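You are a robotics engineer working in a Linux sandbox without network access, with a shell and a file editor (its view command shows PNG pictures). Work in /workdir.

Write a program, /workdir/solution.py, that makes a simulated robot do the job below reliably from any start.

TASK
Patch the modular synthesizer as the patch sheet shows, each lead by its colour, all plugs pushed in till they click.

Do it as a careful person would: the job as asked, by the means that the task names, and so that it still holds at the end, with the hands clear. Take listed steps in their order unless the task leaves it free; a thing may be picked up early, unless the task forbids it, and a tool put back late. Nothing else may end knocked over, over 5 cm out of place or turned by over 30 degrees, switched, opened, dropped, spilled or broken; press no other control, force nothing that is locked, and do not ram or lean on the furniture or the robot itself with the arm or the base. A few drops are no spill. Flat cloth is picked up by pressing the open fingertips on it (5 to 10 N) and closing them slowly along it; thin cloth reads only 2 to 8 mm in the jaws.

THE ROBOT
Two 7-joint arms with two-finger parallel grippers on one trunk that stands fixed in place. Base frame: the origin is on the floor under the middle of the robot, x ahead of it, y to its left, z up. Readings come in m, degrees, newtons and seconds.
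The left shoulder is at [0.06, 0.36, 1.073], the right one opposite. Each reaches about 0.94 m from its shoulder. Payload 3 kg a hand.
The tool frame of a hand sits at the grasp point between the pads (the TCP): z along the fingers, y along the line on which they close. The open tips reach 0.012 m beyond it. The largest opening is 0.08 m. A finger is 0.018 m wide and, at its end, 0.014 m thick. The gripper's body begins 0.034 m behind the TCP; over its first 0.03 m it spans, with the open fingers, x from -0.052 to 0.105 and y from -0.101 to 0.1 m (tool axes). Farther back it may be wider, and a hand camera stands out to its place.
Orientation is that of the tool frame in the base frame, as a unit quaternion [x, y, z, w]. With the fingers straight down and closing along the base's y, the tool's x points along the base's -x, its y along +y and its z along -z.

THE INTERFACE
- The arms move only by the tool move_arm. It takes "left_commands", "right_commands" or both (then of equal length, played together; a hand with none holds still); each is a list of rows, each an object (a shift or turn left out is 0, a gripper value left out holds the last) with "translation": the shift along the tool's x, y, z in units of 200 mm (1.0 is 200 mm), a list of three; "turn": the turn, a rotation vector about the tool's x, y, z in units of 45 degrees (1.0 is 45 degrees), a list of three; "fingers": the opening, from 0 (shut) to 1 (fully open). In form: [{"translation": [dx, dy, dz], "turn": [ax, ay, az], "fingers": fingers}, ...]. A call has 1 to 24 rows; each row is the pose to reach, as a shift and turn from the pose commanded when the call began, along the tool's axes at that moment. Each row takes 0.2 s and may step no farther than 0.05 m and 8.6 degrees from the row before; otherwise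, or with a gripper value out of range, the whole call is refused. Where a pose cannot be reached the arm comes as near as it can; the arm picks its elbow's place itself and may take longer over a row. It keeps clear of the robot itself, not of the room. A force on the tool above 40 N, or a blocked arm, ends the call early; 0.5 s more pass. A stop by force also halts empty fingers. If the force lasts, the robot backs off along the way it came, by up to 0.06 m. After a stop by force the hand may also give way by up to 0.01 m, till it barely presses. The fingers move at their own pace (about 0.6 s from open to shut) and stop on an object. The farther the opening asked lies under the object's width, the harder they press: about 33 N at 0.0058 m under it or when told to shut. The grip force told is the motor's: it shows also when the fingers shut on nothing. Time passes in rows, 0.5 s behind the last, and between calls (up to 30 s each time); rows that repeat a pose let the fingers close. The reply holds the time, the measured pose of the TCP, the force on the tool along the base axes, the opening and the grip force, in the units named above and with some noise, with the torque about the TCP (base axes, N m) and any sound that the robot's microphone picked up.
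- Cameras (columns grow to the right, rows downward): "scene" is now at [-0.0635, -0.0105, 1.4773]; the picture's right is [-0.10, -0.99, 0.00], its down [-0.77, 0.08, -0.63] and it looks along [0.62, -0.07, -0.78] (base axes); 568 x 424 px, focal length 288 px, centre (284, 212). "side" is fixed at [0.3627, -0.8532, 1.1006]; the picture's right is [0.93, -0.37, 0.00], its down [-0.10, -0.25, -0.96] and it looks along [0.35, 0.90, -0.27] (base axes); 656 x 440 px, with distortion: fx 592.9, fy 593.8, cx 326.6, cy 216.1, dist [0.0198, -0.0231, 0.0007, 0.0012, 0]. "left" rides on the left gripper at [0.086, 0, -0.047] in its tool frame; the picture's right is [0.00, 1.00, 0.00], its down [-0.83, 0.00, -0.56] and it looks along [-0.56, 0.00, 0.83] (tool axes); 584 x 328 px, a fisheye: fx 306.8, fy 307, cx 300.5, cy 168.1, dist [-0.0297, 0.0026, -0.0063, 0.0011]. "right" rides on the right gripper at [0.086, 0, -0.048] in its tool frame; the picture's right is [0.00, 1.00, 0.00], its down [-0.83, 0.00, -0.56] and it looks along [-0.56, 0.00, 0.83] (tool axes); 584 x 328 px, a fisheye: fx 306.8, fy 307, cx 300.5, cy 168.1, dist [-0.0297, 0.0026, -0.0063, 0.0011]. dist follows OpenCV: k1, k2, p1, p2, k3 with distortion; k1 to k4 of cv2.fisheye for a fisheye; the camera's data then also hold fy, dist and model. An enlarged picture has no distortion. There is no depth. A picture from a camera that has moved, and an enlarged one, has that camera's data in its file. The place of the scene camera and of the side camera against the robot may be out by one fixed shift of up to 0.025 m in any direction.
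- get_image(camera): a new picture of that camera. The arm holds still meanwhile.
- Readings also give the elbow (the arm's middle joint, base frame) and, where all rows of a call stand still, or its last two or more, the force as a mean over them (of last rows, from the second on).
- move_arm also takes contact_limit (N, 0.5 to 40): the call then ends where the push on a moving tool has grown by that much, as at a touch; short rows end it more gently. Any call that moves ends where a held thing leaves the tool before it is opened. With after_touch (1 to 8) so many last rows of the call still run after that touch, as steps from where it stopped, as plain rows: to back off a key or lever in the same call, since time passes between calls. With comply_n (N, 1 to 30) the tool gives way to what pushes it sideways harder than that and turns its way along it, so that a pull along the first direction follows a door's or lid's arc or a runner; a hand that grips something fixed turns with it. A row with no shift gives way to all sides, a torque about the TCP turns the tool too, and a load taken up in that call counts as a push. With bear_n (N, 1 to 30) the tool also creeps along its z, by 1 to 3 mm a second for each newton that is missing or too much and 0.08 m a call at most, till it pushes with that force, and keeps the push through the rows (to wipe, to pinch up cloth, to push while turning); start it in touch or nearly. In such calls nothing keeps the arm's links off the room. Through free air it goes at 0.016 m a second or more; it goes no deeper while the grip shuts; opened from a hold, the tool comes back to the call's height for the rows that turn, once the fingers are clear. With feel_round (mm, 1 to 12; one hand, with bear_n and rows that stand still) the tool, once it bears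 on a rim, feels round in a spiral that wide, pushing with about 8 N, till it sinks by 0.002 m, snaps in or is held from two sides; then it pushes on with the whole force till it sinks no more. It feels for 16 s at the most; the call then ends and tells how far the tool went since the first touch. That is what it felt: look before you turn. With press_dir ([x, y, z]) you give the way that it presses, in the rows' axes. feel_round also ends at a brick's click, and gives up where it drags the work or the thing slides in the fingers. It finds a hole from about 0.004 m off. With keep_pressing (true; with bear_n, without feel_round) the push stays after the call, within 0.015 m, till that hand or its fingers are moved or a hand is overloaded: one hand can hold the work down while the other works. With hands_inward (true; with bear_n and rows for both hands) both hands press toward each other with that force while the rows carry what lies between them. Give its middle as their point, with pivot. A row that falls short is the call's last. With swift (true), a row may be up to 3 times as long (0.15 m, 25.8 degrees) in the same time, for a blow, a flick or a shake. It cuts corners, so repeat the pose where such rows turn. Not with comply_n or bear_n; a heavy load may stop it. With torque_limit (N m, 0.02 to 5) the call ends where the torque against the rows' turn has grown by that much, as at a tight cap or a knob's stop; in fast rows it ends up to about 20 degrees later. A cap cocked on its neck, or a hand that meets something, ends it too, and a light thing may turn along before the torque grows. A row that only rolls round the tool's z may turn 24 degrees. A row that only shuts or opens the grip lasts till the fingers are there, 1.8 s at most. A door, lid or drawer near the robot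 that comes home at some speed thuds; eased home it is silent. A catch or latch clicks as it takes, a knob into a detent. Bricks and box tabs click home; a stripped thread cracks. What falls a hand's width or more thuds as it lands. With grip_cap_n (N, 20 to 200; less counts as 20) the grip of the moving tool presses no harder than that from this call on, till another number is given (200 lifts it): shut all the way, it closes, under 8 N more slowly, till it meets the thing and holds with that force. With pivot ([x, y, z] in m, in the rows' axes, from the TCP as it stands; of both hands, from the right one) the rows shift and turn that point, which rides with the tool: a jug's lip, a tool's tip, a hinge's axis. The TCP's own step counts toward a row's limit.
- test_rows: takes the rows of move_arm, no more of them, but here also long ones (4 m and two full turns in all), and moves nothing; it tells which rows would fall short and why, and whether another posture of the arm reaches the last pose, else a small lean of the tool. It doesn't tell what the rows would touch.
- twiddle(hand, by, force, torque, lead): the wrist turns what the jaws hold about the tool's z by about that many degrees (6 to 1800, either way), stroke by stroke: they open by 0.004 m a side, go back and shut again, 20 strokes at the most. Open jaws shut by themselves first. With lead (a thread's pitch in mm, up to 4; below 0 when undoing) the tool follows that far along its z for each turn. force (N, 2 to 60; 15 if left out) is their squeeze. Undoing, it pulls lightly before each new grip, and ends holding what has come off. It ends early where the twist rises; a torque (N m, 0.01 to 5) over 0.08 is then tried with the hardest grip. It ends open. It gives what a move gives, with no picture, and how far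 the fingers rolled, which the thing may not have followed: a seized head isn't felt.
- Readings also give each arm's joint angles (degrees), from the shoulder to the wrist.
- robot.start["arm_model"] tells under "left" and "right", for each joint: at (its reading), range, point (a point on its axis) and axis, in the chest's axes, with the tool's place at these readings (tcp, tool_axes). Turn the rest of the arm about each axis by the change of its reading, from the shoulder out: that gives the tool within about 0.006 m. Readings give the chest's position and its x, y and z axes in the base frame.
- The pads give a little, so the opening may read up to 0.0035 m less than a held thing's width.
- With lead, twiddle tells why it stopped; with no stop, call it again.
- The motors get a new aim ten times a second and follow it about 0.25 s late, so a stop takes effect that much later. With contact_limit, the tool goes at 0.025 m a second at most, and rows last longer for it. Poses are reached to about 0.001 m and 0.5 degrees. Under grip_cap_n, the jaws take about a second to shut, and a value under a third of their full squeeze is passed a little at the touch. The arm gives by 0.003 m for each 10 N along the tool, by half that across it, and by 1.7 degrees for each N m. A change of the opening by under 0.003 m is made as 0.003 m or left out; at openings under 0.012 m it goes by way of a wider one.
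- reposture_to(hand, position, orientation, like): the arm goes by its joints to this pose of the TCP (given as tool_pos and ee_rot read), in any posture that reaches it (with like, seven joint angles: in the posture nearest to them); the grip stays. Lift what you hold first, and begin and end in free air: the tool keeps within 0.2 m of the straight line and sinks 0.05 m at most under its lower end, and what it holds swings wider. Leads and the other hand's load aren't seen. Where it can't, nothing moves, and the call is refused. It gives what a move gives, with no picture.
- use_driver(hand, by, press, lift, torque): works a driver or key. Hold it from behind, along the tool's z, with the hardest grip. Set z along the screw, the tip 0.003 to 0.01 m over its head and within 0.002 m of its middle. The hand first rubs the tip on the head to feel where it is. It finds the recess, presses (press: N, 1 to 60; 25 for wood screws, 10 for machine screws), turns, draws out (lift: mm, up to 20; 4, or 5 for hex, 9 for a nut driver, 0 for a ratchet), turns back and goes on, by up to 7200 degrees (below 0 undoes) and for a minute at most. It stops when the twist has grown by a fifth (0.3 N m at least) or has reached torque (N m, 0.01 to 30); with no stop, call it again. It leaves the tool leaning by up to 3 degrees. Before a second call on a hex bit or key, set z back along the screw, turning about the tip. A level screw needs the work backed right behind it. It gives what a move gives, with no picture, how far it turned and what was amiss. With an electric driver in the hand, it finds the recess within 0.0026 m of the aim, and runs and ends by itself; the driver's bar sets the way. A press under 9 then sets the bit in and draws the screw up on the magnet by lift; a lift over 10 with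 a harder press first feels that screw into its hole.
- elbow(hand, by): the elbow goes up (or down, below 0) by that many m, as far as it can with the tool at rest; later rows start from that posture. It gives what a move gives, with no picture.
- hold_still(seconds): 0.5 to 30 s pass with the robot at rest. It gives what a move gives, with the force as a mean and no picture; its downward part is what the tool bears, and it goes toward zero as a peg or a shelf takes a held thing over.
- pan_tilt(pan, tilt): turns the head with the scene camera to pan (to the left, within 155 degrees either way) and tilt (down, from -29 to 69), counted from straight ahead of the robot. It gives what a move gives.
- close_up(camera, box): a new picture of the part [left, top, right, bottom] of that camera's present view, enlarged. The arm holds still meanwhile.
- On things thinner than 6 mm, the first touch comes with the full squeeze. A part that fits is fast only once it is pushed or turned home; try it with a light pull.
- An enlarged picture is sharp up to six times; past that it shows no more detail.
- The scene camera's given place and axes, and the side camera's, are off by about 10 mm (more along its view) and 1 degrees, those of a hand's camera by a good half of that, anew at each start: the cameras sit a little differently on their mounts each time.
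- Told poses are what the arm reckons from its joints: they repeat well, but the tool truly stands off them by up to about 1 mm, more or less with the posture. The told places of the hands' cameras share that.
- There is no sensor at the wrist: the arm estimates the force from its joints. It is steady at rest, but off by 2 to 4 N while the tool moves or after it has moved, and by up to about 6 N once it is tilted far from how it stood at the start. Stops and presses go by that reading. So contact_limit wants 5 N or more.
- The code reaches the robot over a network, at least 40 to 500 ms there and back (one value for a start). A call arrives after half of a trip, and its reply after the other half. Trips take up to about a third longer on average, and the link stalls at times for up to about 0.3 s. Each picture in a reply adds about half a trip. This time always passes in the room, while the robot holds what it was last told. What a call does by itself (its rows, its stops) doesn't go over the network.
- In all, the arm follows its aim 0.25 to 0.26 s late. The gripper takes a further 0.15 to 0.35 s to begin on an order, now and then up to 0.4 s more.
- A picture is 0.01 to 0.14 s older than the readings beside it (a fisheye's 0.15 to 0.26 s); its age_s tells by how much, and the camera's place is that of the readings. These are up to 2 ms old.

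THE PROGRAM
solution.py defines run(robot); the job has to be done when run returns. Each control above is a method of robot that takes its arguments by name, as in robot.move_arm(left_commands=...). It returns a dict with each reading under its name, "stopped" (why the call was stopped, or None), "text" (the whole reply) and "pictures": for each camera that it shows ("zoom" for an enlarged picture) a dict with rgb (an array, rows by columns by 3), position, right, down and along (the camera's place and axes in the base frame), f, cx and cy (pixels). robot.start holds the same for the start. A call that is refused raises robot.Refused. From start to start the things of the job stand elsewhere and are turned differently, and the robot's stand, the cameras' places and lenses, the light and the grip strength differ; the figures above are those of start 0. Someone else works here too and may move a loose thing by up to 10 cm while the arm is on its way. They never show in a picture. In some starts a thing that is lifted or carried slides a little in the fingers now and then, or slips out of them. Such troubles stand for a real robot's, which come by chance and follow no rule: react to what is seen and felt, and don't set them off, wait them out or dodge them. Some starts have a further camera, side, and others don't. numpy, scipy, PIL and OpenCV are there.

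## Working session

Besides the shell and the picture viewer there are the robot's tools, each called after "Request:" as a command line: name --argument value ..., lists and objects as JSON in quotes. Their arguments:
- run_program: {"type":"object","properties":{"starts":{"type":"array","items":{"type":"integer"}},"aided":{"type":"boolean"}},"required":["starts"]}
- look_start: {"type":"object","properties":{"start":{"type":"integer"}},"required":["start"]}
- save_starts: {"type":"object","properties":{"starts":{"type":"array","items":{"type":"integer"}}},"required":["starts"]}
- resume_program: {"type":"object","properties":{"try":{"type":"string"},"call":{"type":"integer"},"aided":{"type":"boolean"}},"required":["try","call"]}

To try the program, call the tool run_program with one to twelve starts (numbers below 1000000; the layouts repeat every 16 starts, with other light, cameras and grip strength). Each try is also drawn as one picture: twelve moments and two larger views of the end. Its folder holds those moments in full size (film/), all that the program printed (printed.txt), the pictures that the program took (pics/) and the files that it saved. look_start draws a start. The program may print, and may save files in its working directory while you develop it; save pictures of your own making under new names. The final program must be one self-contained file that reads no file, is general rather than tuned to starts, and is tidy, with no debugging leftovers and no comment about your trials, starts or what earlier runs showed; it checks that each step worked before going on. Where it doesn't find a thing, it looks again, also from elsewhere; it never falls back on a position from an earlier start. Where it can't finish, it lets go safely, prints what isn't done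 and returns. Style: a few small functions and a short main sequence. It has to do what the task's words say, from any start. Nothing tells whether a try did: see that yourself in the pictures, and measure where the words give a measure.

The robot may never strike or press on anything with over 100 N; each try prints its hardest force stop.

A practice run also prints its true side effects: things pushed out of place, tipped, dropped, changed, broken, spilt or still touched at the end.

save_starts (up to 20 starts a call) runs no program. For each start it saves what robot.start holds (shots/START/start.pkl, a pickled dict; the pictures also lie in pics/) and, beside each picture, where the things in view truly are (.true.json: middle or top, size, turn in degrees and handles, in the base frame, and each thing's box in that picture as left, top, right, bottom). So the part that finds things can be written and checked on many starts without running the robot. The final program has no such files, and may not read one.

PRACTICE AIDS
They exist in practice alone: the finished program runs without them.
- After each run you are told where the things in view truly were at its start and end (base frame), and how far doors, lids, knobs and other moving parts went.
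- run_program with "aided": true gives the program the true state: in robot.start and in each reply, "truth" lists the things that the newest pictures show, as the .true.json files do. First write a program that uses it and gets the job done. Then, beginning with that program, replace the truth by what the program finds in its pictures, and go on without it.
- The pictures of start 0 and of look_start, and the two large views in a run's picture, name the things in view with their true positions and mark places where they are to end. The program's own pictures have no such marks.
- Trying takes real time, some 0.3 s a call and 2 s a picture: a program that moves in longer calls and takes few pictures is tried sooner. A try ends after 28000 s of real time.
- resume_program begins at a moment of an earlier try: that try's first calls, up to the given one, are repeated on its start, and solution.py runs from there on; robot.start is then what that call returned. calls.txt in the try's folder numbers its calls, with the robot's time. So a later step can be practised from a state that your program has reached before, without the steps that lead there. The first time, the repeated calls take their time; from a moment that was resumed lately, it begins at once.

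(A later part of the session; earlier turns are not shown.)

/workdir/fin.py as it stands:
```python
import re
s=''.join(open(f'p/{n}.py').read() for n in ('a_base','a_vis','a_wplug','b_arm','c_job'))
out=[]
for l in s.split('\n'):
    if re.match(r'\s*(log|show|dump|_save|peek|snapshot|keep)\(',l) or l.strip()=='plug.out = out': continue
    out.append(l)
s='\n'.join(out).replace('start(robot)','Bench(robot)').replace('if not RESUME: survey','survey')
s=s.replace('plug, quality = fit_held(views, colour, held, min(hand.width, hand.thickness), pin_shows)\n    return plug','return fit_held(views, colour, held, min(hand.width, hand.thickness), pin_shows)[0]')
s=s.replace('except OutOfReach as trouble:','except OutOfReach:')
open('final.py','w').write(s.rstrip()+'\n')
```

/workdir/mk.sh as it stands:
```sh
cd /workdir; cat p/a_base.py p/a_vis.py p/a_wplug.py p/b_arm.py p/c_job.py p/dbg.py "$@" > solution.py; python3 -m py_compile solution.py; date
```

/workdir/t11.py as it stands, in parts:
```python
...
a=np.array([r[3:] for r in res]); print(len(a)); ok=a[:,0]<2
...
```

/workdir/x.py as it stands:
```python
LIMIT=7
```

```bash
cd /workdir && cp -r p p_039 && sh mk.sh x.py && python3 fin.py && cp final.py solution.py && python3 -m py_compile solution.py && wc -l solution.py && awk 'length>120' solution.py; grep -nE "log\(|_save|peek|RESUME|dump\(|show\(|snapshot|keep\(|open\(|pickle" solution.py; python3 -m pyflakes solution.py 2>&1 | head; python3 - <<'E'
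import ast,re
s=open('/workdir/solution.py').read()
t=ast.parse(s)
names=[n.name for n in ast.walk(t) if isinstance(n,(ast.FunctionDef,ast.ClassDef))]+[x.id for n in t.body if isinstance(n,ast.Assign) for y in n.targets for x in ast.walk(y) if isinstance(x,ast.Name)]
print([n for n in names if len(re.findall(r'\b'+n+r'\b',s))<2])
for f in ast.walk(t):
    if isinstance(f,ast.FunctionDef):
        used={x.id for x in ast.walk(f) if isinstance(x,ast.Name) and isinstance(x.ctx,ast.Load)}
        st={x.id for x in ast.walk(f) if isinstance(x,ast.Name) and isinstance(x.ctx,ast.Store)}|{a.arg for a in f.args.args}
        if st-used-{'_','self','cls'}: print(f.name,st-used)
E
sed -n 1,290p solution.py
```

```text
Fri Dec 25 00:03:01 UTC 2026
1290 solution.py
python3.13: No module named pyflakes
['__call__']
"""Patches a modular synthesizer as its patch sheet shows.

Each plug is taken off the table, passed for a moment to the other hand so that
it can be gripped along the fingers, and then pushed into its jack.
Lengths are in metres and angles in degrees.
"""
from contextlib import suppress
from itertools import product
from statistics import median_low

import cv2
import numpy as np
from scipy.optimize import least_squares
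from scipy.spatial.transform import Rotation

# The synthesizer in its own frame: x to the right along the rows of jacks, y to
# the back, z up, origin on top of the first jack.
JACKS = {name: np.array([x, y, 0]) / 1000 for name, (x, y) in {
    'LFO SQUARE': (0, 0), 'LFO TRIANGLE': (0, -36), 'VCO PITCH': (48, 0),
    'VCO FM': (48, -36), 'VCO RAMP': (84, 0), 'VCO PULSE': (84, -36),
    'KEYS PITCH': (132, 0), 'KEYS GATE': (132, -36), 'FILTER IN': (175, 0),
    'FILTER CV': (175, -36), 'FILTER OUT': (211, 0), 'ENV OUT': (259, 0),
    'ENV GATE': (259, -36), 'VCA IN': (307, 0), 'VCA CV': (307, -36),
    'VCA OUT': (343, 0), 'MAIN IN': (381, 0), 'MAIN PHONES': (381, -36)}.items()}
MODULE_EDGES = np.array([-25, 25, 107, 157, 229, 289, 361, 401]) / 1000
MODULE_IS_LIGHT = np.array([0, 1, 0, 1, 1, 0, 1, 0, 0])
CASE = np.array([[-0.038, -0.062, -0.054], [0.414, 0.072, 0.002]])
BENCH_HEIGHT = 0.74

# The sheet in its own frame: origin at its lower left corner, x to the right, y up its face.
SHEET_SIZE = np.array([0.40, 0.305])
DIAGRAM = {name: np.array([0.033, 0.188]) + place[:2] * [0.9, 1.125] for name, place in JACKS.items()}

# Hue, its tolerance, saturation and least brightness of the leads.
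COLOURS = {'yellow': (47, 11, 0.75, 0.2), 'green': (134, 30, 0.55, 0.1), 'red': (1, 11, 0.7, 0.12),
           'blue': (223, 22, 0.67, 0.1), 'orange': (24, 11, 0.75, 0.25), 'purple': (269, 22, 0.53, 0.1),
           'pink': (330, 19, 0.35, 0.33)}

# A plug in its own frame: x along the pin, origin on the shoulder that seats on the jack.
PIN, BARREL, RELIEF, PLUG_RADIUS = 0.014, 0.024, 0.010, 0.0055
SEATED = 0.0019  # a plug that has not clicked stands higher than this

# The hand camera in the tool frame.
LENS = np.array([0.086, 0, -0.047])
GAZE = np.array([-0.56, 0, 0.83])
UP = np.array([0, 0, 1.0])


class Trouble(Exception):
    """A step did not work; the plug has to be found again."""


class OutOfReach(Trouble):
    """A plug does not show, or lies where no hand can take it."""


class Crossed(Trouble):
    """Another lead lies across a jack; the arguments are its colour and the jack."""


# ---------------------------------------------------------------- geometry

def unit(vector):
    return np.asarray(vector, float) / np.linalg.norm(vector)


def frame(angles):
    """Tool axes for (yaw, tilt, roll); all zero is fingers down, camera toward the robot."""
    yaw, tilt, roll = angles
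    return Rotation.from_euler('ZYX', [yaw, 180 - tilt, roll], degrees=True).as_matrix()


class Pose:
    """A rigid frame; calling it takes its own points to the outer frame."""

    def __init__(self, origin, axes):
        self.origin, self.axes = np.asarray(origin, float), np.asarray(axes, float)

    @classmethod
    def level(cls, origin, heading):
        return cls(origin, Rotation.from_euler('z', heading, degrees=True).as_matrix())

    def __call__(self, points):
        return np.asarray(points) @ self.axes.T + self.origin

    def local(self, points):
        return (np.asarray(points) - self.origin) @ self.axes

    def nudged(self, shift, turn=(0, 0, 0)):
        """This frame shifted and turned (rotation vector, radians) along its own axes."""
        return Pose(self(shift), self.axes @ Rotation.from_rotvec(turn).as_matrix())

    @property
    def heading(self):
        return np.degrees(np.arctan2(self.axes[1, 0], self.axes[0, 0]))


class View:
    """A picture (colours from 0 to 1) with the pose and the lens of its camera."""

    def __init__(self, rgb, pose, data):
        self.rgb, self.pose, self.data = rgb, pose, data

    @classmethod
    def of(cls, picture, gains=1):
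        axes = np.stack([picture['right'], picture['down'], picture['along']], 1)
        return cls(np.float32(picture['rgb'] * (gains / 255)), Pose(picture['position'], axes), picture)

    def mounted(self, error):
        """The same view with the camera's told pose corrected by a shift and a turn."""
        return View(self.rgb, self.pose.nudged(error[:3], error[3:]), self.data)

    def project(self, points):
        """Pixel indices (column, row) of points in the base frame."""
        data, local = self.data, self.pose.local(points)
        if data.get('model') == 'fisheye':
            radius = np.hypot(local[..., 0], local[..., 1]) + 1e-12
            angle = np.arctan2(radius, local[..., 2])
            scale = angle * np.polyval([*data['dist'][::-1], 1], angle ** 2) / radius
        else:
            scale = 1 / np.maximum(local[..., 2], 1e-6)
        focal = [data['f'], data.get('fy', data['f'])]
        return local[..., :2] * scale[..., None] * focal + [data['cx'] - 0.5, data['cy'] - 0.5]

    def sees(self, point, margin=0):
        pixel = self.project(point)
        return bool(np.all(pixel >= margin) and np.all(pixel < np.array(self.rgb.shape[1::-1]) - margin))

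    def flatten(self, plane, low, high, step, image=None):
        """The picture as it lies on the xy plane of a pose: rows along y, columns along x."""
        xs, ys = (np.arange(a, b + step / 2, step) for a, b in zip(low, high))
        grid = np.stack(np.meshgrid(xs, ys, [0.0]), -1)[:, :, 0]
        return sample(self.rgb if image is None else image, self.project(plane(grid)))


def sample(image, pixels):
    return cv2.remap(image, pixels.astype(np.float32), None, cv2.INTER_LINEAR)


def grey(rgb):
    return cv2.cvtColor(rgb, cv2.COLOR_RGB2GRAY)


def best_match(image, template, method=cv2.TM_CCOEFF_NORMED):
    """Score and sub-pixel (column, row) of the template's best place."""
    scores = cv2.matchTemplate(image, template.astype(np.float32), method)
    _, score, _, (column, row) = cv2.minMaxLoc(scores[1:-1, 1:-1])
    near = scores[row:row + 3, column:column + 3]
    offset = [(a - c) / min(2 * (a - 2 * b + c), -1e-6) for a, b, c in (near[1], near[:, 1])]
    return score, np.array([column + 1, row + 1]) + np.clip(offset, -1, 1)


def find_panel(view):
    """Score and rough pose of the synthesizer, by its light and dark modules."""
    step, low, high = 0.003, np.array([-0.5, -0.3]), np.array([0.5, 0.3])
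    corner = CASE[0, :2] - [0, 0.02]
    xs, ys = np.arange(corner[0], CASE[1, 0], step), np.arange(corner[1], 0.03, step)
    template = np.outer(ys > -0.057, MODULE_IS_LIGHT[np.searchsorted(MODULE_EDGES, xs)])
    found = []
    for heading in range(-130, -49, 2):
        plane = Pose.level([0.75, 0, BENCH_HEIGHT - CASE[0, 2]], heading)
        score, place = best_match(grey(view.flatten(plane, low, high, step)), template)
        found.append((score, plane.nudged([*(low + place * step - corner), 0])))
    return max(found, key=lambda item: item[0])


def white_balance(view):
    """Gains that make the bench, the largest bright and nearly colourless thing, grey."""
    _, saturation, value = cv2.split(cv2.cvtColor(view.rgb, cv2.COLOR_RGB2HSV))
    bench = np.median(view.rgb[(saturation < 0.2) & (value > 0.3)], 0)
    return bench.mean() / bench


def tint(rgb, *colours):
    """For each pixel, from 0 to 1, how surely it has one of these leads' colours."""
    hue, saturation, value = cv2.split(cv2.cvtColor(rgb, cv2.COLOR_RGB2HSV))
    margins = [np.min([(tolerance - np.abs((hue - middle + 180) % 360 - 180)) / 4,
                       (saturation / full - 0.5) / 0.3, (value - darkest) / 0.06], 0)
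               for middle, tolerance, full, darkest in map(COLOURS.get, colours)]
    return np.clip(np.max(margins, 0) + 0.5, 0, 1).astype(np.float32)


def spot_jacks(view, panel, reach, names=JACKS):
    """Pixels of the empty jacks that show within `reach` of where they should be."""
    step, half = 0.00015, 0.003
    radius = np.hypot(*np.meshgrid(*[np.arange(-half, half + step / 2, step)] * 2))
    template = np.interp(radius, [0.0019, 0.0026, 0.0028, 0.0034], [0, 1, 1, 0.45])
    found = {}
    for name in names:
        if view.sees(panel(JACKS[name]), 20):
            low = JACKS[name][:2] - reach - half
            score, place = best_match(grey(view.flatten(panel, low, low + 2 * (reach + half), step)), template)
            if score > 0.7:
                found[name] = view.project(panel([*(low + half + place * step), 0]))
    return found


def spot_pattern(view, panel, reach, names):
    """Like `spot_jacks` for any reach: the most jacks that agree on one shift, the smallest at a tie."""
    steps = 0.012 * np.arange(-int(reach / 0.012), int(reach / 0.012) + 1)
    shifts = sorted(product(steps, steps, [0]), key=np.linalg.norm)
    return max((spot_jacks(view, panel.nudged(shift), min(reach, 0.009), names) for shift in shifts), key=len)


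def jack_errors(view, panel, spotted):
    """How far, in mm across the line of sight, the spotted jacks are from their places."""
    places = panel(np.reshape([JACKS[name] for name in spotted], (-1, 3)))
    scale = 1000 * view.pose.local(places)[:, 2:] / view.data['f']
    return (view.project(places) - np.reshape(list(spotted.values()), (-1, 2))) * scale


def calibrate(pictures, panel, names=JACKS, doubt=0.03, leeway=1):
    """Each camera's mount and the panel's pose, from enlarged pictures of the jacks.

    The rough place may be out by `doubt`. The rough height is kept unless the pictures
    speak clearly against it. With little leeway the mounts stay as they are, too.
    """
    spread = leeway * np.r_[np.repeat([0.05, 0.1] * 2, 3), np.inf, np.inf, 0.1, np.inf]

    def unpack(x):
        return x[:12].reshape(2, 6), panel.nudged(x[12:15], [0, 0, x[15]])

    def errors(x):
        mounts, pose = unpack(x)
        return np.concatenate([jack_errors(view.mounted(mounts[hand]), pose, spotted).ravel()
                               for hand, view, spotted in seen] + [x / spread, np.full(10, x[14] / 0.001)])

    x = np.zeros(16)
    for reach, slack in ((doubt, 3), (0.005, 1), (0.002, 0.3)):
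        mounts, pose = unpack(x)
        seen = [(hand, view, spot_pattern(view.mounted(mounts[hand]), pose, reach, names)) for hand, view in pictures]
        fit = least_squares(errors, x, x_scale=0.01, loss='cauchy', f_scale=slack)
        x = fit.x
    return (*unpack(x), [len(spotted) for _, _, spotted in seen], fit.fun)


def read_sheet(view, panel):
    """The sheet's pose and, for each colour, the two jacks that its diagram marks (or None)."""
    step, low, high = 0.0015, np.array([-0.15, 0.1]), np.array([0.5, 0.27])
    corner = np.min(list(DIAGRAM.values()), 0) - 0.012
    template = np.zeros(np.int32((np.max(list(DIAGRAM.values()), 0) + 0.012 - corner) / step)[::-1], np.float32)
    for place in DIAGRAM.values():
        cv2.circle(template, np.rint((place - corner) / step).astype(int).tolist(), 4, 1, -1)
    tints = {colour: tint(view.rgb, colour) for colour in COLOURS}
    coloured, found = np.max(list(tints.values()), 0), []
    for distance in np.arange(0.06, 0.2, 0.012):
        for turn in np.radians(np.arange(-16, 17, 2)):
            plane = panel.nudged([0.19, distance, CASE[0, 2]], [0, 0, turn]).nudged([-0.19, 0, 0], [np.pi / 3, 0, 0])
            dots = cv2.morphologyEx(view.flatten(plane, low, high, step, coloured), cv2.MORPH_OPEN, np.ones((3, 3)))
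            score, place = best_match(dots, template - template.mean(), cv2.TM_CCORR)
            found.append((score, plane.nudged([*(low + place * step - corner), 0])))
    sheet = max(found, key=lambda item: item[0])[1]
    patch = {}
    for name, place in DIAGRAM.items():
        share = {colour: view.flatten(sheet, place - 0.003, place + 0.003, 0.001, tints[colour]).mean()
                 for colour in COLOURS}
        if max(share.values()) > 0.4:
            patch.setdefault(max(share, key=share.get), []).append(name)
    complete = len(patch) == len(COLOURS) and all(len(ends) == 2 for ends in patch.values())
    return sheet, patch if complete else None


def standing_height(view, jack, colour):
    """How far above its seat the plug in a jack stands, if its barrel's two ends show and agree; else None."""
    toward, step, tints = unit((view.pose.origin - jack) * [1, 1, 0]), 0.0004, tint(view.rgb, colour)
    middle = Pose(jack, np.c_[np.cross(UP, toward), UP, toward])
    front = view.flatten(middle.nudged([0, 0, PLUG_RADIUS]), [-0.003, -0.002], [0.003, 0.04], step, tints).mean(1) > 0.6
    wide = view.flatten(middle, [-0.008, 0], [0.008, 0.045], step, tints).sum(1) * step > 0.0095
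    feet = [row * step - 0.002 for row in range(35) if front[row:row + 8].all() and front[row:row + 55].mean() > 0.6]
    top = step * (46 + np.argmin(np.r_[wide[50:], False])) - BARREL
    return (feet[0] + top) / 2 if feet and wide[50] and abs(top - feet[0]) < 0.0021 else None


def ring(x, radius, squareness=2.0):
    turn = np.linspace(0, 2 * np.pi, 24, endpoint=False)
    round_ = np.stack([np.cos(turn), np.sin(turn)], 1)
    return np.c_[np.full(24, x), radius * round_ / np.linalg.norm(round_, squareness, 1, True)]


# Corners of the plug's convex parts: barrel, strain relief and pin.
PLUG_PARTS = [np.vstack([ring(0, PLUG_RADIUS, 3.5), ring(-BARREL, PLUG_RADIUS, 3.5)]),
              np.vstack([ring(-BARREL, 0.0036), ring(-BARREL - RELIEF, 0.0025)]),
              np.vstack([ring(0, 0.00175), ring(PIN - 0.002, 0.00175), ring(PIN, 0.001)])]


def spot_plugs(view, tints, plane, low, high):
    """Scores and rough poses of plug-shaped patches of colour that lie on a level plane."""
    step, headings = 0.0012, np.arange(0, 360, 10)
    flat = view.flatten(plane, low, high, step, tints)
    left, top, width, height = cv2.boundingRect(cv2.erode(np.uint8(flat > 0.5), np.ones((4, 4))))
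```

Request:
run_program --starts '[128,129,130,131,132,133,134,135,136,137,138,139]'

```text
start 128: the program ran to its end; ended at 1295 s after 751 calls; force stops 0; side effects: none; picture: runs/039_start128/film.png
truly, at the start (base frame, m): yellow patch lead middle [0.679, 0.229, 0.743]; yellow plug middle [0.656, 0.135, 0.745], turned -67.0 degrees; yellow plug middle [0.617, 0.156, 0.745], turned -167.0 degrees; green patch lead middle [0.573, -0.277, 0.743]; green plug middle [0.594, -0.183, 0.745], turned 15.0 degrees; green plug middle [0.633, -0.202, 0.745], turned 5.0 degrees; red patch lead middle [0.886, 0.368, 0.743]; red plug middle [0.89, 0.273, 0.745], turned -150.0 degrees; red plug middle [0.847, 0.281, 0.745], turned -150.0 degrees; blue patch lead middle [0.638, 0.398, 0.743]; blue plug middle [0.67, 0.308, 0.745], turned -134.0 degrees; blue plug middle [0.626, 0.304, 0.745], turned -34.0 degrees; orange patch lead middle [0.663, -0.364, 0.743]; orange plug middle [0.606, -0.288, 0.745], turned 62.0 degrees; orange plug middle [0.645, -0.27, 0.745], turned 64.0 degrees; purple patch lead middle [0.635, -0.101, 0.743]
truly, at the end (base frame, m): yellow patch lead middle [0.829, 0.109, 0.857]; yellow plug middle [0.793, 0.053, 0.804], turned -170.0 degrees; yellow plug middle [0.786, 0.137, 0.804], turned 30.0 degrees; green patch lead middle [0.775, -0.003, 0.821]; green plug middle [0.757, 0.05, 0.804], turned 115.0 degrees; green plug middle [0.768, -0.076, 0.804], turned 30.0 degrees; red patch lead middle [0.837, 0.045, 0.82]; red plug middle [0.796, 0.01, 0.804], turned 7.0 degrees; red plug middle [0.789, 0.101, 0.804], turned -17.0 degrees; blue patch lead middle [0.792, 0.099, 0.844]; blue plug middle [0.761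, 0.007, 0.804], turned 84.0 degrees; blue plug middle [0.746, 0.182, 0.804], turned -21.0 degrees; orange patch lead middle [0.849, -0.063, 0.828]; orange plug middle [0.799, -0.025, 0.804], turned 6.0 degrees; orange plug middle [0.808, -0.121, 0.804], turned -16.0 degrees; purple patch lead middle [0.83, -0.078, 0.823]
All plugs are in.

start 129: the program ran to its end; ended at 1425 s after 731 calls; force stops 0; side effects: none; picture: runs/039_start129/film.png
truly, at the start (base frame, m): yellow patch lead middle [0.651, 0.321, 0.743]; yellow plug middle [0.636, 0.226, 0.745], turned -63.0 degrees; yellow plug middle [0.595, 0.243, 0.745], turned -162.0 degrees; green patch lead middle [0.644, -0.185, 0.745]; green plug middle [0.572, -0.116, 0.745], turned 180.0 degrees; green plug middle [0.614, -0.103, 0.745], turned 161.0 degrees; red patch lead middle [0.888, 0.413, 0.743]; red plug middle [0.866, 0.32, 0.745], turned -167.0 degrees; red plug middle [0.827, 0.34, 0.745], turned -167.0 degrees; blue patch lead middle [0.588, 0.455, 0.743]; blue plug middle [0.609, 0.362, 0.745], turned -141.0 degrees; blue plug middle [0.565, 0.362, 0.745], turned -41.0 degrees; orange patch lead middle [0.582, -0.303, 0.743]; orange plug middle [0.61, -0.211, 0.745], turned 110.0 degrees; orange plug middle [0.648, -0.233, 0.745], turned -8.0 degrees; purple patch lead middle [0.651, 0.054, 0.743]
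truly, at the end (base frame, m): yellow patch lead middle [0.822, 0.134, 0.85]; yellow plug middle [0.776, 0.089, 0.803], turned -174.0 degrees; yellow plug middle [0.781, 0.173, 0.804], turned 19.0 degrees; green patch lead middle [0.785, 0.035, 0.849]; green plug middle [0.732, -0.035, 0.804], turned 22.0 degrees; green plug middle [0.74, 0.091, 0.803], turned -1.0 degrees; red patch lead middle [0.819, 0.075, 0.821]; red plug middle [0.773, 0.046, 0.804], turned 20.0 degrees; red plug middle [0.779, 0.137, 0.804], turned -25.0 degrees; blue patch lead middle [0.781, 0.132, 0.851]; blue plug middle [0.748, 0.223, 0.803], turned -30.0 degrees; blue plug middle [0.737, 0.048, 0.803], turned 179.0 degrees; orange patch lead middle [0.81, -0.033, 0.82]; orange plug middle [0.771, 0.01, 0.804], turned 180.0 degrees; orange plug middle [0.765, -0.086, 0.804], turned 18.0 degrees; purple patch lead middle [0.795, -0.054, 0.82]
All plugs are in.

start 130: the program ran to its end; ended at 1374 s after 787 calls; force stops 0; side effects: none; picture: runs/039_start130/film.png
truly, at the start (base frame, m): yellow patch lead middle [0.635, 0.443, 0.743]; yellow plug middle [0.674, 0.356, 0.745], turned -95.0 degrees; yellow plug middle [0.631, 0.347, 0.745], turned -129.0 degrees; green patch lead middle [0.749, -0.244, 0.743]; green plug middle [0.739, -0.148, 0.745], turned 33.0 degrees; green plug middle [0.783, -0.154, 0.745], turned 133.0 degrees; red patch lead middle [0.758, 0.528, 0.743]; red plug middle [0.799, 0.442, 0.745], turned -128.0 degrees; red plug middle [0.756, 0.432, 0.745], turned -128.0 degrees; blue patch lead middle [0.668, 0.532, 0.743]; blue plug middle [0.691, 0.439, 0.745], turned -139.0 degrees; blue plug middle [0.646, 0.439, 0.746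], turned 90.0 degrees; orange patch lead middle [0.678, -0.24, 0.743]; orange plug middle [0.632, -0.155, 0.745], turned 155.0 degrees; orange plug middle [0.674, -0.144, 0.745], turned 55.0 degrees; purple patch lead middle [0.629, 0.175, 0.743]
truly, at the end (base frame, m): yellow patch lead middle [0.806, 0.258, 0.87]; yellow plug middle [0.786, 0.191, 0.804], turned -154.0 degrees; yellow plug middle [0.79, 0.275, 0.804], turned 24.0 degrees; green patch lead middle [0.732, 0.107, 0.82]; green plug middle [0.744, 0.066, 0.804], turned -27.0 degrees; green plug middle [0.75, 0.193, 0.804], turned 177.0 degrees; red patch lead middle [0.829, 0.178, 0.82]; red plug middle [0.784, 0.148, 0.804], turned -6.0 degrees; red plug middle [0.788, 0.239, 0.804], turned -24.0 degrees; blue patch lead middle [0.783, 0.227, 0.855]; blue plug middle [0.756, 0.325, 0.804], turned -25.0 degrees; blue plug middle [0.748, 0.15, 0.804], turned 148.0 degrees; orange patch lead middle [0.763, 0.038, 0.813]; orange plug middle [0.782, 0.112, 0.804], turned 3.0 degrees; orange plug middle [0.778, 0.016, 0.804], turned -27.0 degrees; purple patch lead middle [0.771, 0.002, 0.827]
All plugs are in.

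start 131: the program ran to its end; ended at 1223 s after 718 calls; force stops 0; side effects: none; picture: runs/039_start131/film.png
truly, at the start (base frame, m): yellow patch lead middle [0.638, 0.265, 0.743]; yellow plug middle [0.629, 0.173, 0.745], turned -49.0 degrees; yellow plug middle [0.586, 0.182, 0.745], turned -156.0 degrees; green patch lead middle [0.613, -0.314, 0.743]; green plug middle [0.611, -0.218, 0.745], turned 28.0 degrees; green plug middle [0.654, -0.228, 0.745], turned 128.0 degrees; red patch lead middle [0.787, 0.371, 0.743]; red plug middle [0.791, 0.275, 0.745], turned -151.0 degrees; red plug middle [0.747, 0.284, 0.745], turned -151.0 degrees; blue patch lead middle [0.629, 0.36, 0.743]; blue plug middle [0.606, 0.268, 0.745], turned -68.0 degrees; blue plug middle [0.567, 0.288, 0.745], turned -68.0 degrees; orange patch lead middle [0.673, -0.414, 0.743]; orange plug middle [0.647, -0.322, 0.745], turned 142.0 degrees; orange plug middle [0.691, -0.32, 0.745], turned 43.0 degrees; purple patch lead middle [0.526, -0.023, 0.743]
truly, at the end (base frame, m): yellow patch lead middle [0.807, 0.092, 0.843]; yellow plug middle [0.76, 0.054, 0.804], turned -156.0 degrees; yellow plug middle [0.763, 0.138, 0.804], turned 20.0 degrees; green patch lead middle [0.769, -0.007, 0.848]; green plug middle [0.724, 0.055, 0.804], turned 144.0 degrees; green plug middle [0.72, -0.072, 0.804], turned 21.0 degrees; red patch lead middle [0.801, 0.04, 0.82]; red plug middle [0.758, 0.011, 0.804], turned -1.0 degrees; red plug middle [0.761, 0.102, 0.804], turned -26.0 degrees; blue patch lead middle [0.764, 0.098, 0.849]; blue plug middle [0.728, 0.187, 0.804], turned -27.0 degrees; blue plug middle [0.723, 0.012, 0.804], turned -174.0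 degrees; orange patch lead middle [0.796, -0.063, 0.821]; orange plug middle [0.757, -0.025, 0.804], turned -179.0 degrees; orange plug middle [0.754, -0.121, 0.804], turned 17.0 degrees; purple patch lead middle [0.783, -0.088, 0.819]
All plugs are in.

start 132: the program ran to its end; ended at 1286 s after 741 calls; force stops 0; side effects: none; picture: runs/039_start132/film.png
truly, at the start (base frame, m): yellow patch lead middle [0.714, 0.351, 0.743]; yellow plug middle [0.719, 0.255, 0.745], turned -51.0 degrees; yellow plug middle [0.675, 0.263, 0.745], turned -150.0 degrees; green patch lead middle [0.57, -0.333, 0.744]; green plug middle [0.6, -0.242, 0.745], turned 4.0 degrees; green plug middle [0.637, -0.266, 0.745], turned 3.0 degrees; red patch lead middle [0.823, 0.316, 0.743]; red plug middle [0.849, 0.224, 0.745], turned -137.0 degrees; red plug middle [0.805, 0.222, 0.745], turned -137.0 degrees; blue patch lead middle [0.566, 0.244, 0.743]; blue plug middle [0.584, 0.151, 0.745], turned -142.0 degrees; blue plug middle [0.54, 0.153, 0.745], turned -43.0 degrees; orange patch lead middle [0.596, -0.437, 0.743]; orange plug middle [0.584, -0.341, 0.745], turned 113.0 degrees; orange plug middle [0.628, -0.346, 0.745], turned 33.0 degrees; purple patch lead middle [0.638, -0.178, 0.743]
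truly, at the end (base frame, m): yellow patch lead middle [0.831, 0.012, 0.823]; yellow plug middle [0.787, 0.064, 0.804], turned -22.0 degrees; yellow plug middle [0.785, -0.02, 0.804], turned 174.0 degrees; green patch lead middle [0.796, -0.076, 0.833]; green plug middle [0.746, -0.146, 0.804], turned 24.0 degrees; green plug middle [0.749, -0.019, 0.804], turned -31.0 degrees; red patch lead middle [0.766, 0.0, 0.816]; red plug middle [0.784, -0.063, 0.804], turned -171.0 degrees; red plug middle [0.787, 0.028, 0.804], turned 26.0 degrees; blue patch lead middle [0.788, 0.024, 0.855]; blue plug middle [0.753, 0.113, 0.804], turned -26.0 degrees; blue plug middle [0.749, -0.062, 0.804], turned -175.0 degrees; orange patch lead middle [0.821, -0.138, 0.817]; orange plug middle [0.783, -0.099, 0.804], turned 178.0 degrees; orange plug middle [0.781, -0.195, 0.804], turned 19.0 degrees; purple patch lead middle [0.811, -0.163, 0.822]
All plugs are in.

start 133: the program ran to its end; ended at 1433 s after 749 calls; force stops 0; side effects: none; picture: runs/039_start133/film.png
truly, at the start (base frame, m): yellow patch lead middle [0.674, 0.384, 0.743]; yellow plug middle [0.723, 0.302, 0.745], turned -22.0 degrees; yellow plug middle [0.681, 0.289, 0.745], turned -122.0 degrees; green patch lead middle [0.75, -0.395, 0.743]; green plug middle [0.679, -0.331, 0.745], turned 75.0 degrees; green plug middle [0.715, -0.306, 0.745], turned 175.0 degrees; red patch lead middle [0.853, 0.4, 0.743]; red plug middle [0.861, 0.305, 0.745], turned -149.0 degrees; red plug middle [0.817, 0.311, 0.745], turned -148.0 degrees; blue patch lead middle [0.549, 0.313, 0.743]; blue plug middle [0.622, 0.252, 0.745], turned -103.0 degrees; blue plug middle [0.587,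 0.225, 0.745], turned -3.0 degrees; orange patch lead middle [0.586, -0.301, 0.743]; orange plug middle [0.583, -0.205, 0.745], turned 135.0 degrees; orange plug middle [0.626, -0.214, 0.745], turned 29.0 degrees; purple patch lead middle [0.594, -0.121, 0.743]
truly, at the end (base frame, m): yellow patch lead middle [0.785, 0.069, 0.825]; yellow plug middle [0.75, 0.048, 0.804], turned 11.0 degrees; yellow plug middle [0.739, 0.131, 0.804], turned -20.0 degrees; green patch lead middle [0.767, -0.012, 0.853]; green plug middle [0.715, 0.043, 0.804], turned 124.0 degrees; green plug middle [0.731, -0.083, 0.804], turned 35.0 degrees; red patch lead middle [0.791, 0.051, 0.834]; red plug middle [0.756, 0.006, 0.804], turned -167.0 degrees; red plug middle [0.744, 0.096, 0.804], turned 29.0 degrees; blue patch lead middle [0.748, 0.09, 0.844]; blue plug middle [0.697, 0.174, 0.804], turned -17.0 degrees; blue plug middle [0.72, 0.001, 0.804], turned -172.0 degrees; orange patch lead middle [0.807, -0.064, 0.83]; orange plug middle [0.773, -0.125, 0.804], turned -12.0 degrees; orange plug middle [0.76, -0.03, 0.804], turned 178.0 degrees; purple patch lead middle [0.796, -0.087, 0.819]
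All plugs are in.

start 134: the program ran to its end; ended at 7611 s after 3996 calls; force stops 1, the hardest at 40 N; side effects: none; picture: runs/039_start134/film.png
truly, at the start (base frame, m): yellow patch lead middle [0.686, 0.357, 0.743]; yellow plug middle [0.734, 0.274, 0.745], turned -23.0 degrees; yellow plug middle [0.692, 0.261, 0.745], turned -123.0 degrees; green patch lead middle [0.738, -0.486, 0.756]; green plug middle [0.686, -0.406, 0.746], turned 27.0 degrees; green plug middle [0.735, -0.394, 0.747], turned 5.0 degrees; red patch lead middle [0.901, 0.316, 0.743]; red plug middle [0.885, 0.222, 0.745], turned -163.0 degrees; red plug middle [0.844, 0.239, 0.745], turned -163.0 degrees; blue patch lead middle [0.597, 0.282, 0.743]; blue plug middle [0.651, 0.202, 0.745], turned -119.0 degrees; blue plug middle [0.609, 0.187, 0.745], turned -19.0 degrees; orange patch lead middle [0.621, -0.338, 0.743]; orange plug middle [0.591, -0.247, 0.745], turned 50.0 degrees; orange plug middle [0.635, -0.243, 0.745], turned 45.0 degrees; purple patch lead middle [0.59, -0.177, 0.743]
truly, at the end (base frame, m): yellow patch lead middle [0.833, 0.021, 0.849]; yellow plug middle [0.779, -0.011, 0.804], turned -6.0 degrees; yellow plug middle [0.783, 0.073, 0.804], turned -24.0 degrees; green patch lead middle [0.626, 0.021, 0.762]; green plug middle [0.616, -0.002, 0.745], turned 5.0 degrees; green plug middle [0.61, 0.003, 0.762], turned 39.0 degrees; red patch lead middle [0.83, -0.018, 0.842]; red plug middle [0.776, -0.054, 0.803], turned 11.0 degrees; red plug middle [0.781, 0.037, 0.804], turned -22.0 degrees; blue patch lead middle [0.776, 0.031, 0.846]; blue plug middle [0.74, -0.052, 0.803], turned 88.0 degrees; blue plug middle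 [0.75, 0.123, 0.804], turned 22.0 degrees; orange patch lead middle [0.815, -0.134, 0.833]; orange plug middle [0.768, -0.186, 0.804], turned -24.0 degrees; orange plug middle [0.774, -0.09, 0.804], turned 149.0 degrees; purple patch lead middle [0.744, -0.154, 0.821]
Not done: green to KEYS GATE, green to ENV GATE

start 135: the program ran to its end; ended at 1359 s after 732 calls; force stops 0; side effects: none; picture: runs/039_start135/film.png
truly, at the start (base frame, m): yellow patch lead middle [0.712, 0.42, 0.743]; yellow plug middle [0.711, 0.324, 0.745], turned -54.0 degrees; yellow plug middle [0.669, 0.335, 0.745], turned -154.0 degrees; green patch lead middle [0.637, -0.227, 0.743]; green plug middle [0.586, -0.143, 0.745], turned 140.0 degrees; green plug middle [0.63, -0.146, 0.745], turned 76.0 degrees; red patch lead middle [0.9, 0.435, 0.743]; red plug middle [0.899, 0.339, 0.745], turned -154.0 degrees; red plug middle [0.856, 0.35, 0.745], turned -153.0 degrees; blue patch lead middle [0.569, 0.292, 0.743]; blue plug middle [0.628, 0.217, 0.745], turned -115.0 degrees; blue plug middle [0.588, 0.198, 0.745], turned -15.0 degrees; orange patch lead middle [0.573, -0.318, 0.743]; orange plug middle [0.576, -0.222, 0.745], turned 125.0 degrees; orange plug middle [0.618, -0.233, 0.745], turned 3.0 degrees; purple patch lead middle [0.603, 0.001, 0.743]
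truly, at the end (base frame, m): yellow patch lead middle [0.799, 0.12, 0.825]; yellow plug middle [0.756, 0.088, 0.804], turned 11.0 degrees; yellow plug middle [0.745, 0.171, 0.804], turned -15.0 degrees; green patch lead middle [0.771, 0.039, 0.848]; green plug middle [0.737, -0.043, 0.803], turned 30.0 degrees; green plug middle [0.72, 0.083, 0.804], turned 8.0 degrees; red patch lead middle [0.801, 0.084, 0.82]; red plug middle [0.762, 0.045, 0.804], turned 40.0 degrees; red plug middle [0.75, 0.136, 0.804], turned -15.0 degrees; blue patch lead middle [0.756, 0.134, 0.842]; blue plug middle [0.726, 0.041, 0.804], turned 92.0 degrees; blue plug middle [0.703, 0.214, 0.804], turned -17.0 degrees; orange patch lead middle [0.808, -0.029, 0.871]; orange plug middle [0.766, 0.01, 0.804], turned -166.0 degrees; orange plug middle [0.779, -0.086, 0.804], turned 30.0 degrees; purple patch lead middle [0.801, -0.046, 0.82]
All plugs are in.

start 136: the program ran to its end; ended at 1211 s after 743 calls; force stops 0; side effects: none; picture: runs/039_start136/film.png
truly, at the start (base frame, m): yellow patch lead middle [0.706, 0.427, 0.744]; yellow plug middle [0.705, 0.332, 0.746], turned 56.0 degrees; yellow plug middle [0.662, 0.342, 0.745], turned -32.0 degrees; green patch lead middle [0.661, -0.266, 0.743]; green plug middle [0.674, -0.171, 0.745], turned 19.0 degrees; green plug middle [0.715, -0.187, 0.745], turned 118.0 degrees; red patch lead middle [0.777, 0.518, 0.743]; red plug middle [0.807, 0.427, 0.745], turned -136.0 degrees; red plug middle [0.763, 0.423, 0.745], turned -135.0 degrees; blue patch lead middle [0.714, 0.348, 0.743]; blue plug middle [0.702, 0.252, 0.745], turned -57.0 degrees; blue plug middle [0.661, 0.27, 0.745],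 turned -60.0 degrees; orange patch lead middle [0.546, -0.238, 0.743]; orange plug middle [0.557, -0.143, 0.745], turned 120.0 degrees; orange plug middle [0.598, -0.158, 0.745], turned 20.0 degrees; purple patch lead middle [0.613, 0.072, 0.743]
truly, at the end (base frame, m): yellow patch lead middle [0.811, 0.22, 0.872]; yellow plug middle [0.798, 0.154, 0.803], turned 162.0 degrees; yellow plug middle [0.799, 0.238, 0.804], turned 25.0 degrees; green patch lead middle [0.76, 0.07, 0.824]; green plug middle [0.762, 0.154, 0.804], turned 130.0 degrees; green plug middle [0.761, 0.027, 0.804], turned -26.0 degrees; red patch lead middle [0.842, 0.143, 0.82]; red plug middle [0.798, 0.111, 0.804], turned 24.0 degrees; red plug middle [0.799, 0.202, 0.804], turned -22.0 degrees; blue patch lead middle [0.8, 0.202, 0.846]; blue plug middle [0.762, 0.111, 0.803], turned 93.0 degrees; blue plug middle [0.763, 0.286, 0.804], turned -23.0 degrees; orange patch lead middle [0.786, -0.002, 0.814]; orange plug middle [0.798, 0.075, 0.804], turned -2.0 degrees; orange plug middle [0.797, -0.021, 0.804], turned -27.0 degrees; purple patch lead middle [0.828, -0.003, 0.825]
All plugs are in.

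start 137: the program ran to its end; ended at 1406 s after 783 calls; force stops 0; side effects: none; picture: runs/039_start137/film.png
truly, at the start (base frame, m): yellow patch lead middle [0.713, 0.365, 0.743]; yellow plug middle [0.69, 0.272, 0.745], turned -68.0 degrees; yellow plug middle [0.651, 0.292, 0.745], turned -171.0 degrees; green patch lead middle [0.637, -0.193, 0.743]; green plug middle [0.576, -0.119, 0.745], turned 67.0 degrees; green plug middle [0.615, -0.1, 0.745], turned 171.0 degrees; red patch lead middle [0.795, 0.474, 0.743]; red plug middle [0.842, 0.391, 0.745], turned -124.0 degrees; red plug middle [0.799, 0.378, 0.745], turned -124.0 degrees; blue patch lead middle [0.682, 0.455, 0.743]; blue plug middle [0.714, 0.364, 0.746], turned 96.0 degrees; blue plug middle [0.67, 0.36, 0.745], turned -12.0 degrees; orange patch lead middle [0.687, -0.294, 0.743]; orange plug middle [0.614, -0.231, 0.745], turned 177.0 degrees; orange plug middle [0.651, -0.207, 0.746], turned -61.0 degrees; purple patch lead middle [0.704, -0.039, 0.743]
truly, at the end (base frame, m): yellow patch lead middle [0.84, 0.155, 0.825]; yellow plug middle [0.793, 0.128, 0.804], turned 4.0 degrees; yellow plug middle [0.792, 0.212, 0.804], turned -17.0 degrees; green patch lead middle [0.806, 0.066, 0.844]; green plug middle [0.758, 0.127, 0.804], turned 122.0 degrees; green plug middle [0.76, 0.0, 0.803], turned 29.0 degrees; red patch lead middle [0.837, 0.118, 0.821]; red plug middle [0.794, 0.085, 0.804], turned 24.0 degrees; red plug middle [0.793, 0.176, 0.804], turned -21.0 degrees; blue patch lead middle [0.797, 0.171, 0.845]; blue plug middle [0.755, 0.26, 0.804], turned -21.0 degrees; blue plug middle [0.758, 0.084, 0.804], turned -179.0 degrees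; orange patch lead middle [0.775, -0.018, 0.818]; orange plug middle [0.797, -0.047, 0.804], turned -26.0 degrees; orange plug middle [0.795, 0.049, 0.804], turned 172.0 degrees; purple patch lead middle [0.825, -0.015, 0.821]
All plugs are in.

start 138: the program ran to its end; ended at 1252 s after 799 calls; force stops 0; side effects: none; picture: runs/039_start138/film.png
truly, at the start (base frame, m): yellow patch lead middle [0.698, 0.44, 0.743]; yellow plug middle [0.732, 0.351, 0.745], turned -33.0 degrees; yellow plug middle [0.689, 0.345, 0.745], turned -133.0 degrees; green patch lead middle [0.663, -0.174, 0.743]; green plug middle [0.609, -0.093, 0.745], turned 56.0 degrees; green plug middle [0.651, -0.081, 0.745], turned 160.0 degrees; red patch lead middle [0.766, 0.469, 0.743]; red plug middle [0.821, 0.39, 0.745], turned -118.0 degrees; red plug middle [0.78, 0.374, 0.745], turned -118.0 degrees; blue patch lead middle [0.509, 0.408, 0.742]; blue plug middle [0.583, 0.347, 0.745], turned 27.0 degrees; blue plug middle [0.547, 0.321, 0.745], turned 27.0 degrees; orange patch lead middle [0.631, -0.295, 0.743]; orange plug middle [0.597, -0.205, 0.745], turned 148.0 degrees; orange plug middle [0.64, -0.2, 0.745], turned 48.0 degrees; purple patch lead middle [0.569, -0.011, 0.743]
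truly, at the end (base frame, m): yellow patch lead middle [0.781, 0.17, 0.827]; yellow plug middle [0.77, 0.134, 0.803], turned 121.0 degrees; yellow plug middle [0.769, 0.218, 0.804], turned -27.0 degrees; green patch lead middle [0.733, 0.043, 0.822]; green plug middle [0.735, 0.006, 0.804], turned -25.0 degrees; green plug middle [0.734, 0.133, 0.804], turned 178.0 degrees; red patch lead middle [0.813, 0.135, 0.841]; red plug middle [0.77, 0.091, 0.803], turned -169.0 degrees; red plug middle [0.77, 0.182, 0.804], turned 23.0 degrees; blue patch lead middle [0.773, 0.176, 0.842]; blue plug middle [0.733, 0.265, 0.804], turned -24.0 degrees; blue plug middle [0.734, 0.09, 0.803], turned -179.0 degrees; orange patch lead middle [0.815, 0.011, 0.853]; orange plug middle [0.771, 0.055, 0.804], turned -178.0 degrees; orange plug middle [0.771, -0.042, 0.804], turned 22.0 degrees; purple patch lead middle [0.806, -0.025, 0.843]
All plugs are in.

start 139: the program ran to its end; ended at 1511 s after 835 calls; force stops 0; side effects: none; picture: runs/039_start139/film.png
truly, at the start (base frame, m): yellow patch lead middle [0.759, 0.367, 0.744]; yellow plug middle [0.724, 0.277, 0.745], turned -43.0 degrees; yellow plug middle [0.688, 0.304, 0.746], turned -37.0 degrees; green patch lead middle [0.74, -0.416, 0.756]; green plug middle [0.668, -0.356, 0.745], turned 45.0 degrees; green plug middle [0.706, -0.329, 0.747], turned 19.0 degrees; red patch lead middle [0.765, 0.366, 0.745]; red plug middle [0.836, 0.308, 0.745], turned -52.0 degrees; red plug middle [0.809, 0.278, 0.746], turned 124.0 degrees; blue patch lead middle [0.535, 0.268, 0.743]; blue plug middle [0.576, 0.181, 0.745], turned -128.0 degrees; blue plug middle [0.533, 0.172, 0.745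], turned -28.0 degrees; orange patch lead middle [0.545, -0.251, 0.743]; orange plug middle [0.555, -0.156, 0.745], turned 121.0 degrees; orange plug middle [0.596, -0.17, 0.745], turned 113.0 degrees; purple patch lead middle [0.599, -0.106, 0.743]
truly, at the end (base frame, m): yellow patch lead middle [0.745, 0.085, 0.823]; yellow plug middle [0.753, 0.038, 0.804], turned 154.0 degrees; yellow plug middle [0.75, 0.122, 0.803], turned -27.0 degrees; green patch lead middle [0.765, -0.023, 0.852]; green plug middle [0.717, 0.037, 0.804], turned 119.0 degrees; green plug middle [0.72, -0.09, 0.804], turned 47.0 degrees; red patch lead middle [0.792, 0.03, 0.83]; red plug middle [0.754, -0.005, 0.803], turned -178.0 degrees; red plug middle [0.751, 0.086, 0.804], turned 24.0 degrees; blue patch lead middle [0.756, 0.08, 0.843]; blue plug middle [0.713, 0.169, 0.803], turned -23.0 degrees; blue plug middle [0.718, -0.006, 0.803], turned -177.0 degrees; orange patch lead middle [0.799, -0.085, 0.826]; orange plug middle [0.758, -0.137, 0.804], turned -19.0 degrees; orange plug middle [0.755, -0.041, 0.804], turned 168.0 degrees; purple patch lead middle [0.787, -0.096, 0.838]
All plugs are in.
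```

View /workdir/runs/039_start134/film.png

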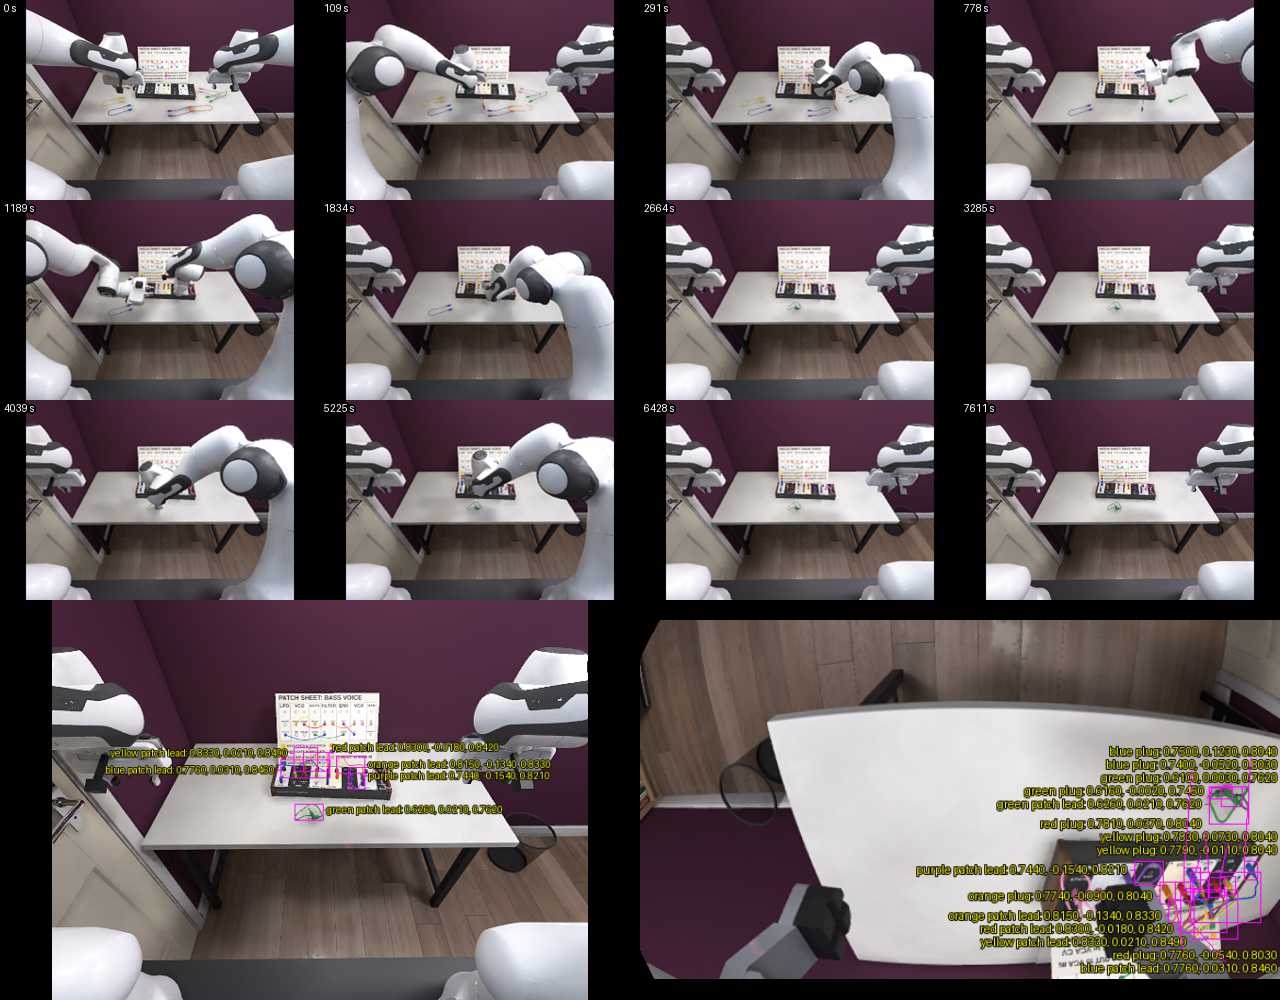

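```bash
cd /workdir; ls runs/039_start134/pics | wc -l; ls runs/039_start134/pics | sed -n '1,6p'; head -5 runs/039_start134/calls.txt; grep -n -i "stop" runs/039_start134/calls.txt | head; cat rs2.py; cat dm.py
```

```text
2408
000_left.json
000_left.png
000_right.json
000_right.png
000_scene.json
000_scene.png
1 1.7 s move_arm
2 1.9 s get_image
3 2.1 s get_image
4 4.5 s move_arm
5 4.7 s get_image
# r.py for a run of the debug-free build:  rs2.py RUN colours-that-are-in...
import sys,sv,numpy as np
S=sv.S
found,pics,sheets=next(sv.rounds(sys.argv[1]))
score,panel=max(found,key=lambda t:t[0]); mounts,pose,counts,errors=S.calibrate(pics,panel)
sheet,patch=S.read_sheet(sheets[0].mounted(mounts[0]),pose)
gains=[np.median((v.rgb*255/np.maximum(v.data['rgb'],1)).reshape(-1,3),0).tolist() for v in sheets]
P=lambda p:(p.origin.tolist(),p.axes.tolist())
st=dict(panel=P(pose),sheet=P(sheet),patch=patch,seated={n:0 for c in sys.argv[2:] for n in patch[c]},hands=[(m.tolist(),g,[]) for m,g in zip(mounts,gains)])
open('r.py','w').write('RESUME='+repr(st)+'\n'); print(counts,gains)
import sys, glob, cv2, numpy as np, os
# usage: dm.py run cols cell pattern...   (montage of files in a run folder)
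run, cols, cell = sys.argv[1], int(sys.argv[2]), int(sys.argv[3])
files=[]
for p in sys.argv[4:]:
    files+=sorted(glob.glob(f'runs/{run}/{p}'))
ims=[]
for f in files:
    im=cv2.imread(f); s=cell/max(im.shape[:2]); im=cv2.resize(im,None,fx=s,fy=s,interpolation=cv2.INTER_AREA if s<1 else cv2.INTER_CUBIC)
    cv2.putText(im,'/'.join(f.split('/')[1:]).replace('pics/','').replace('_start','s')[:-4],(3,14),0,0.45,(0,0,0),3); cv2.putText(im,'/'.join(f.split('/')[1:]).replace('pics/','').replace('_start','s')[:-4],(3,14),0,0.45,(255,255,255),1)
    ims.append(im)
rows=[]
for i in range(0,len(ims),cols):
    r=ims[i:i+cols]; h=max(x.shape[0] for x in r)
    row=np.zeros((h,cell*cols,3),np.uint8)
    for j,x in enumerate(r): row[:x.shape[0],j*cell:j*cell+x.shape[1]]=x[:,:cell]
    rows.append(row)
cv2.imwrite('v/m.png',np.vstack(rows)); print(len(ims))
```

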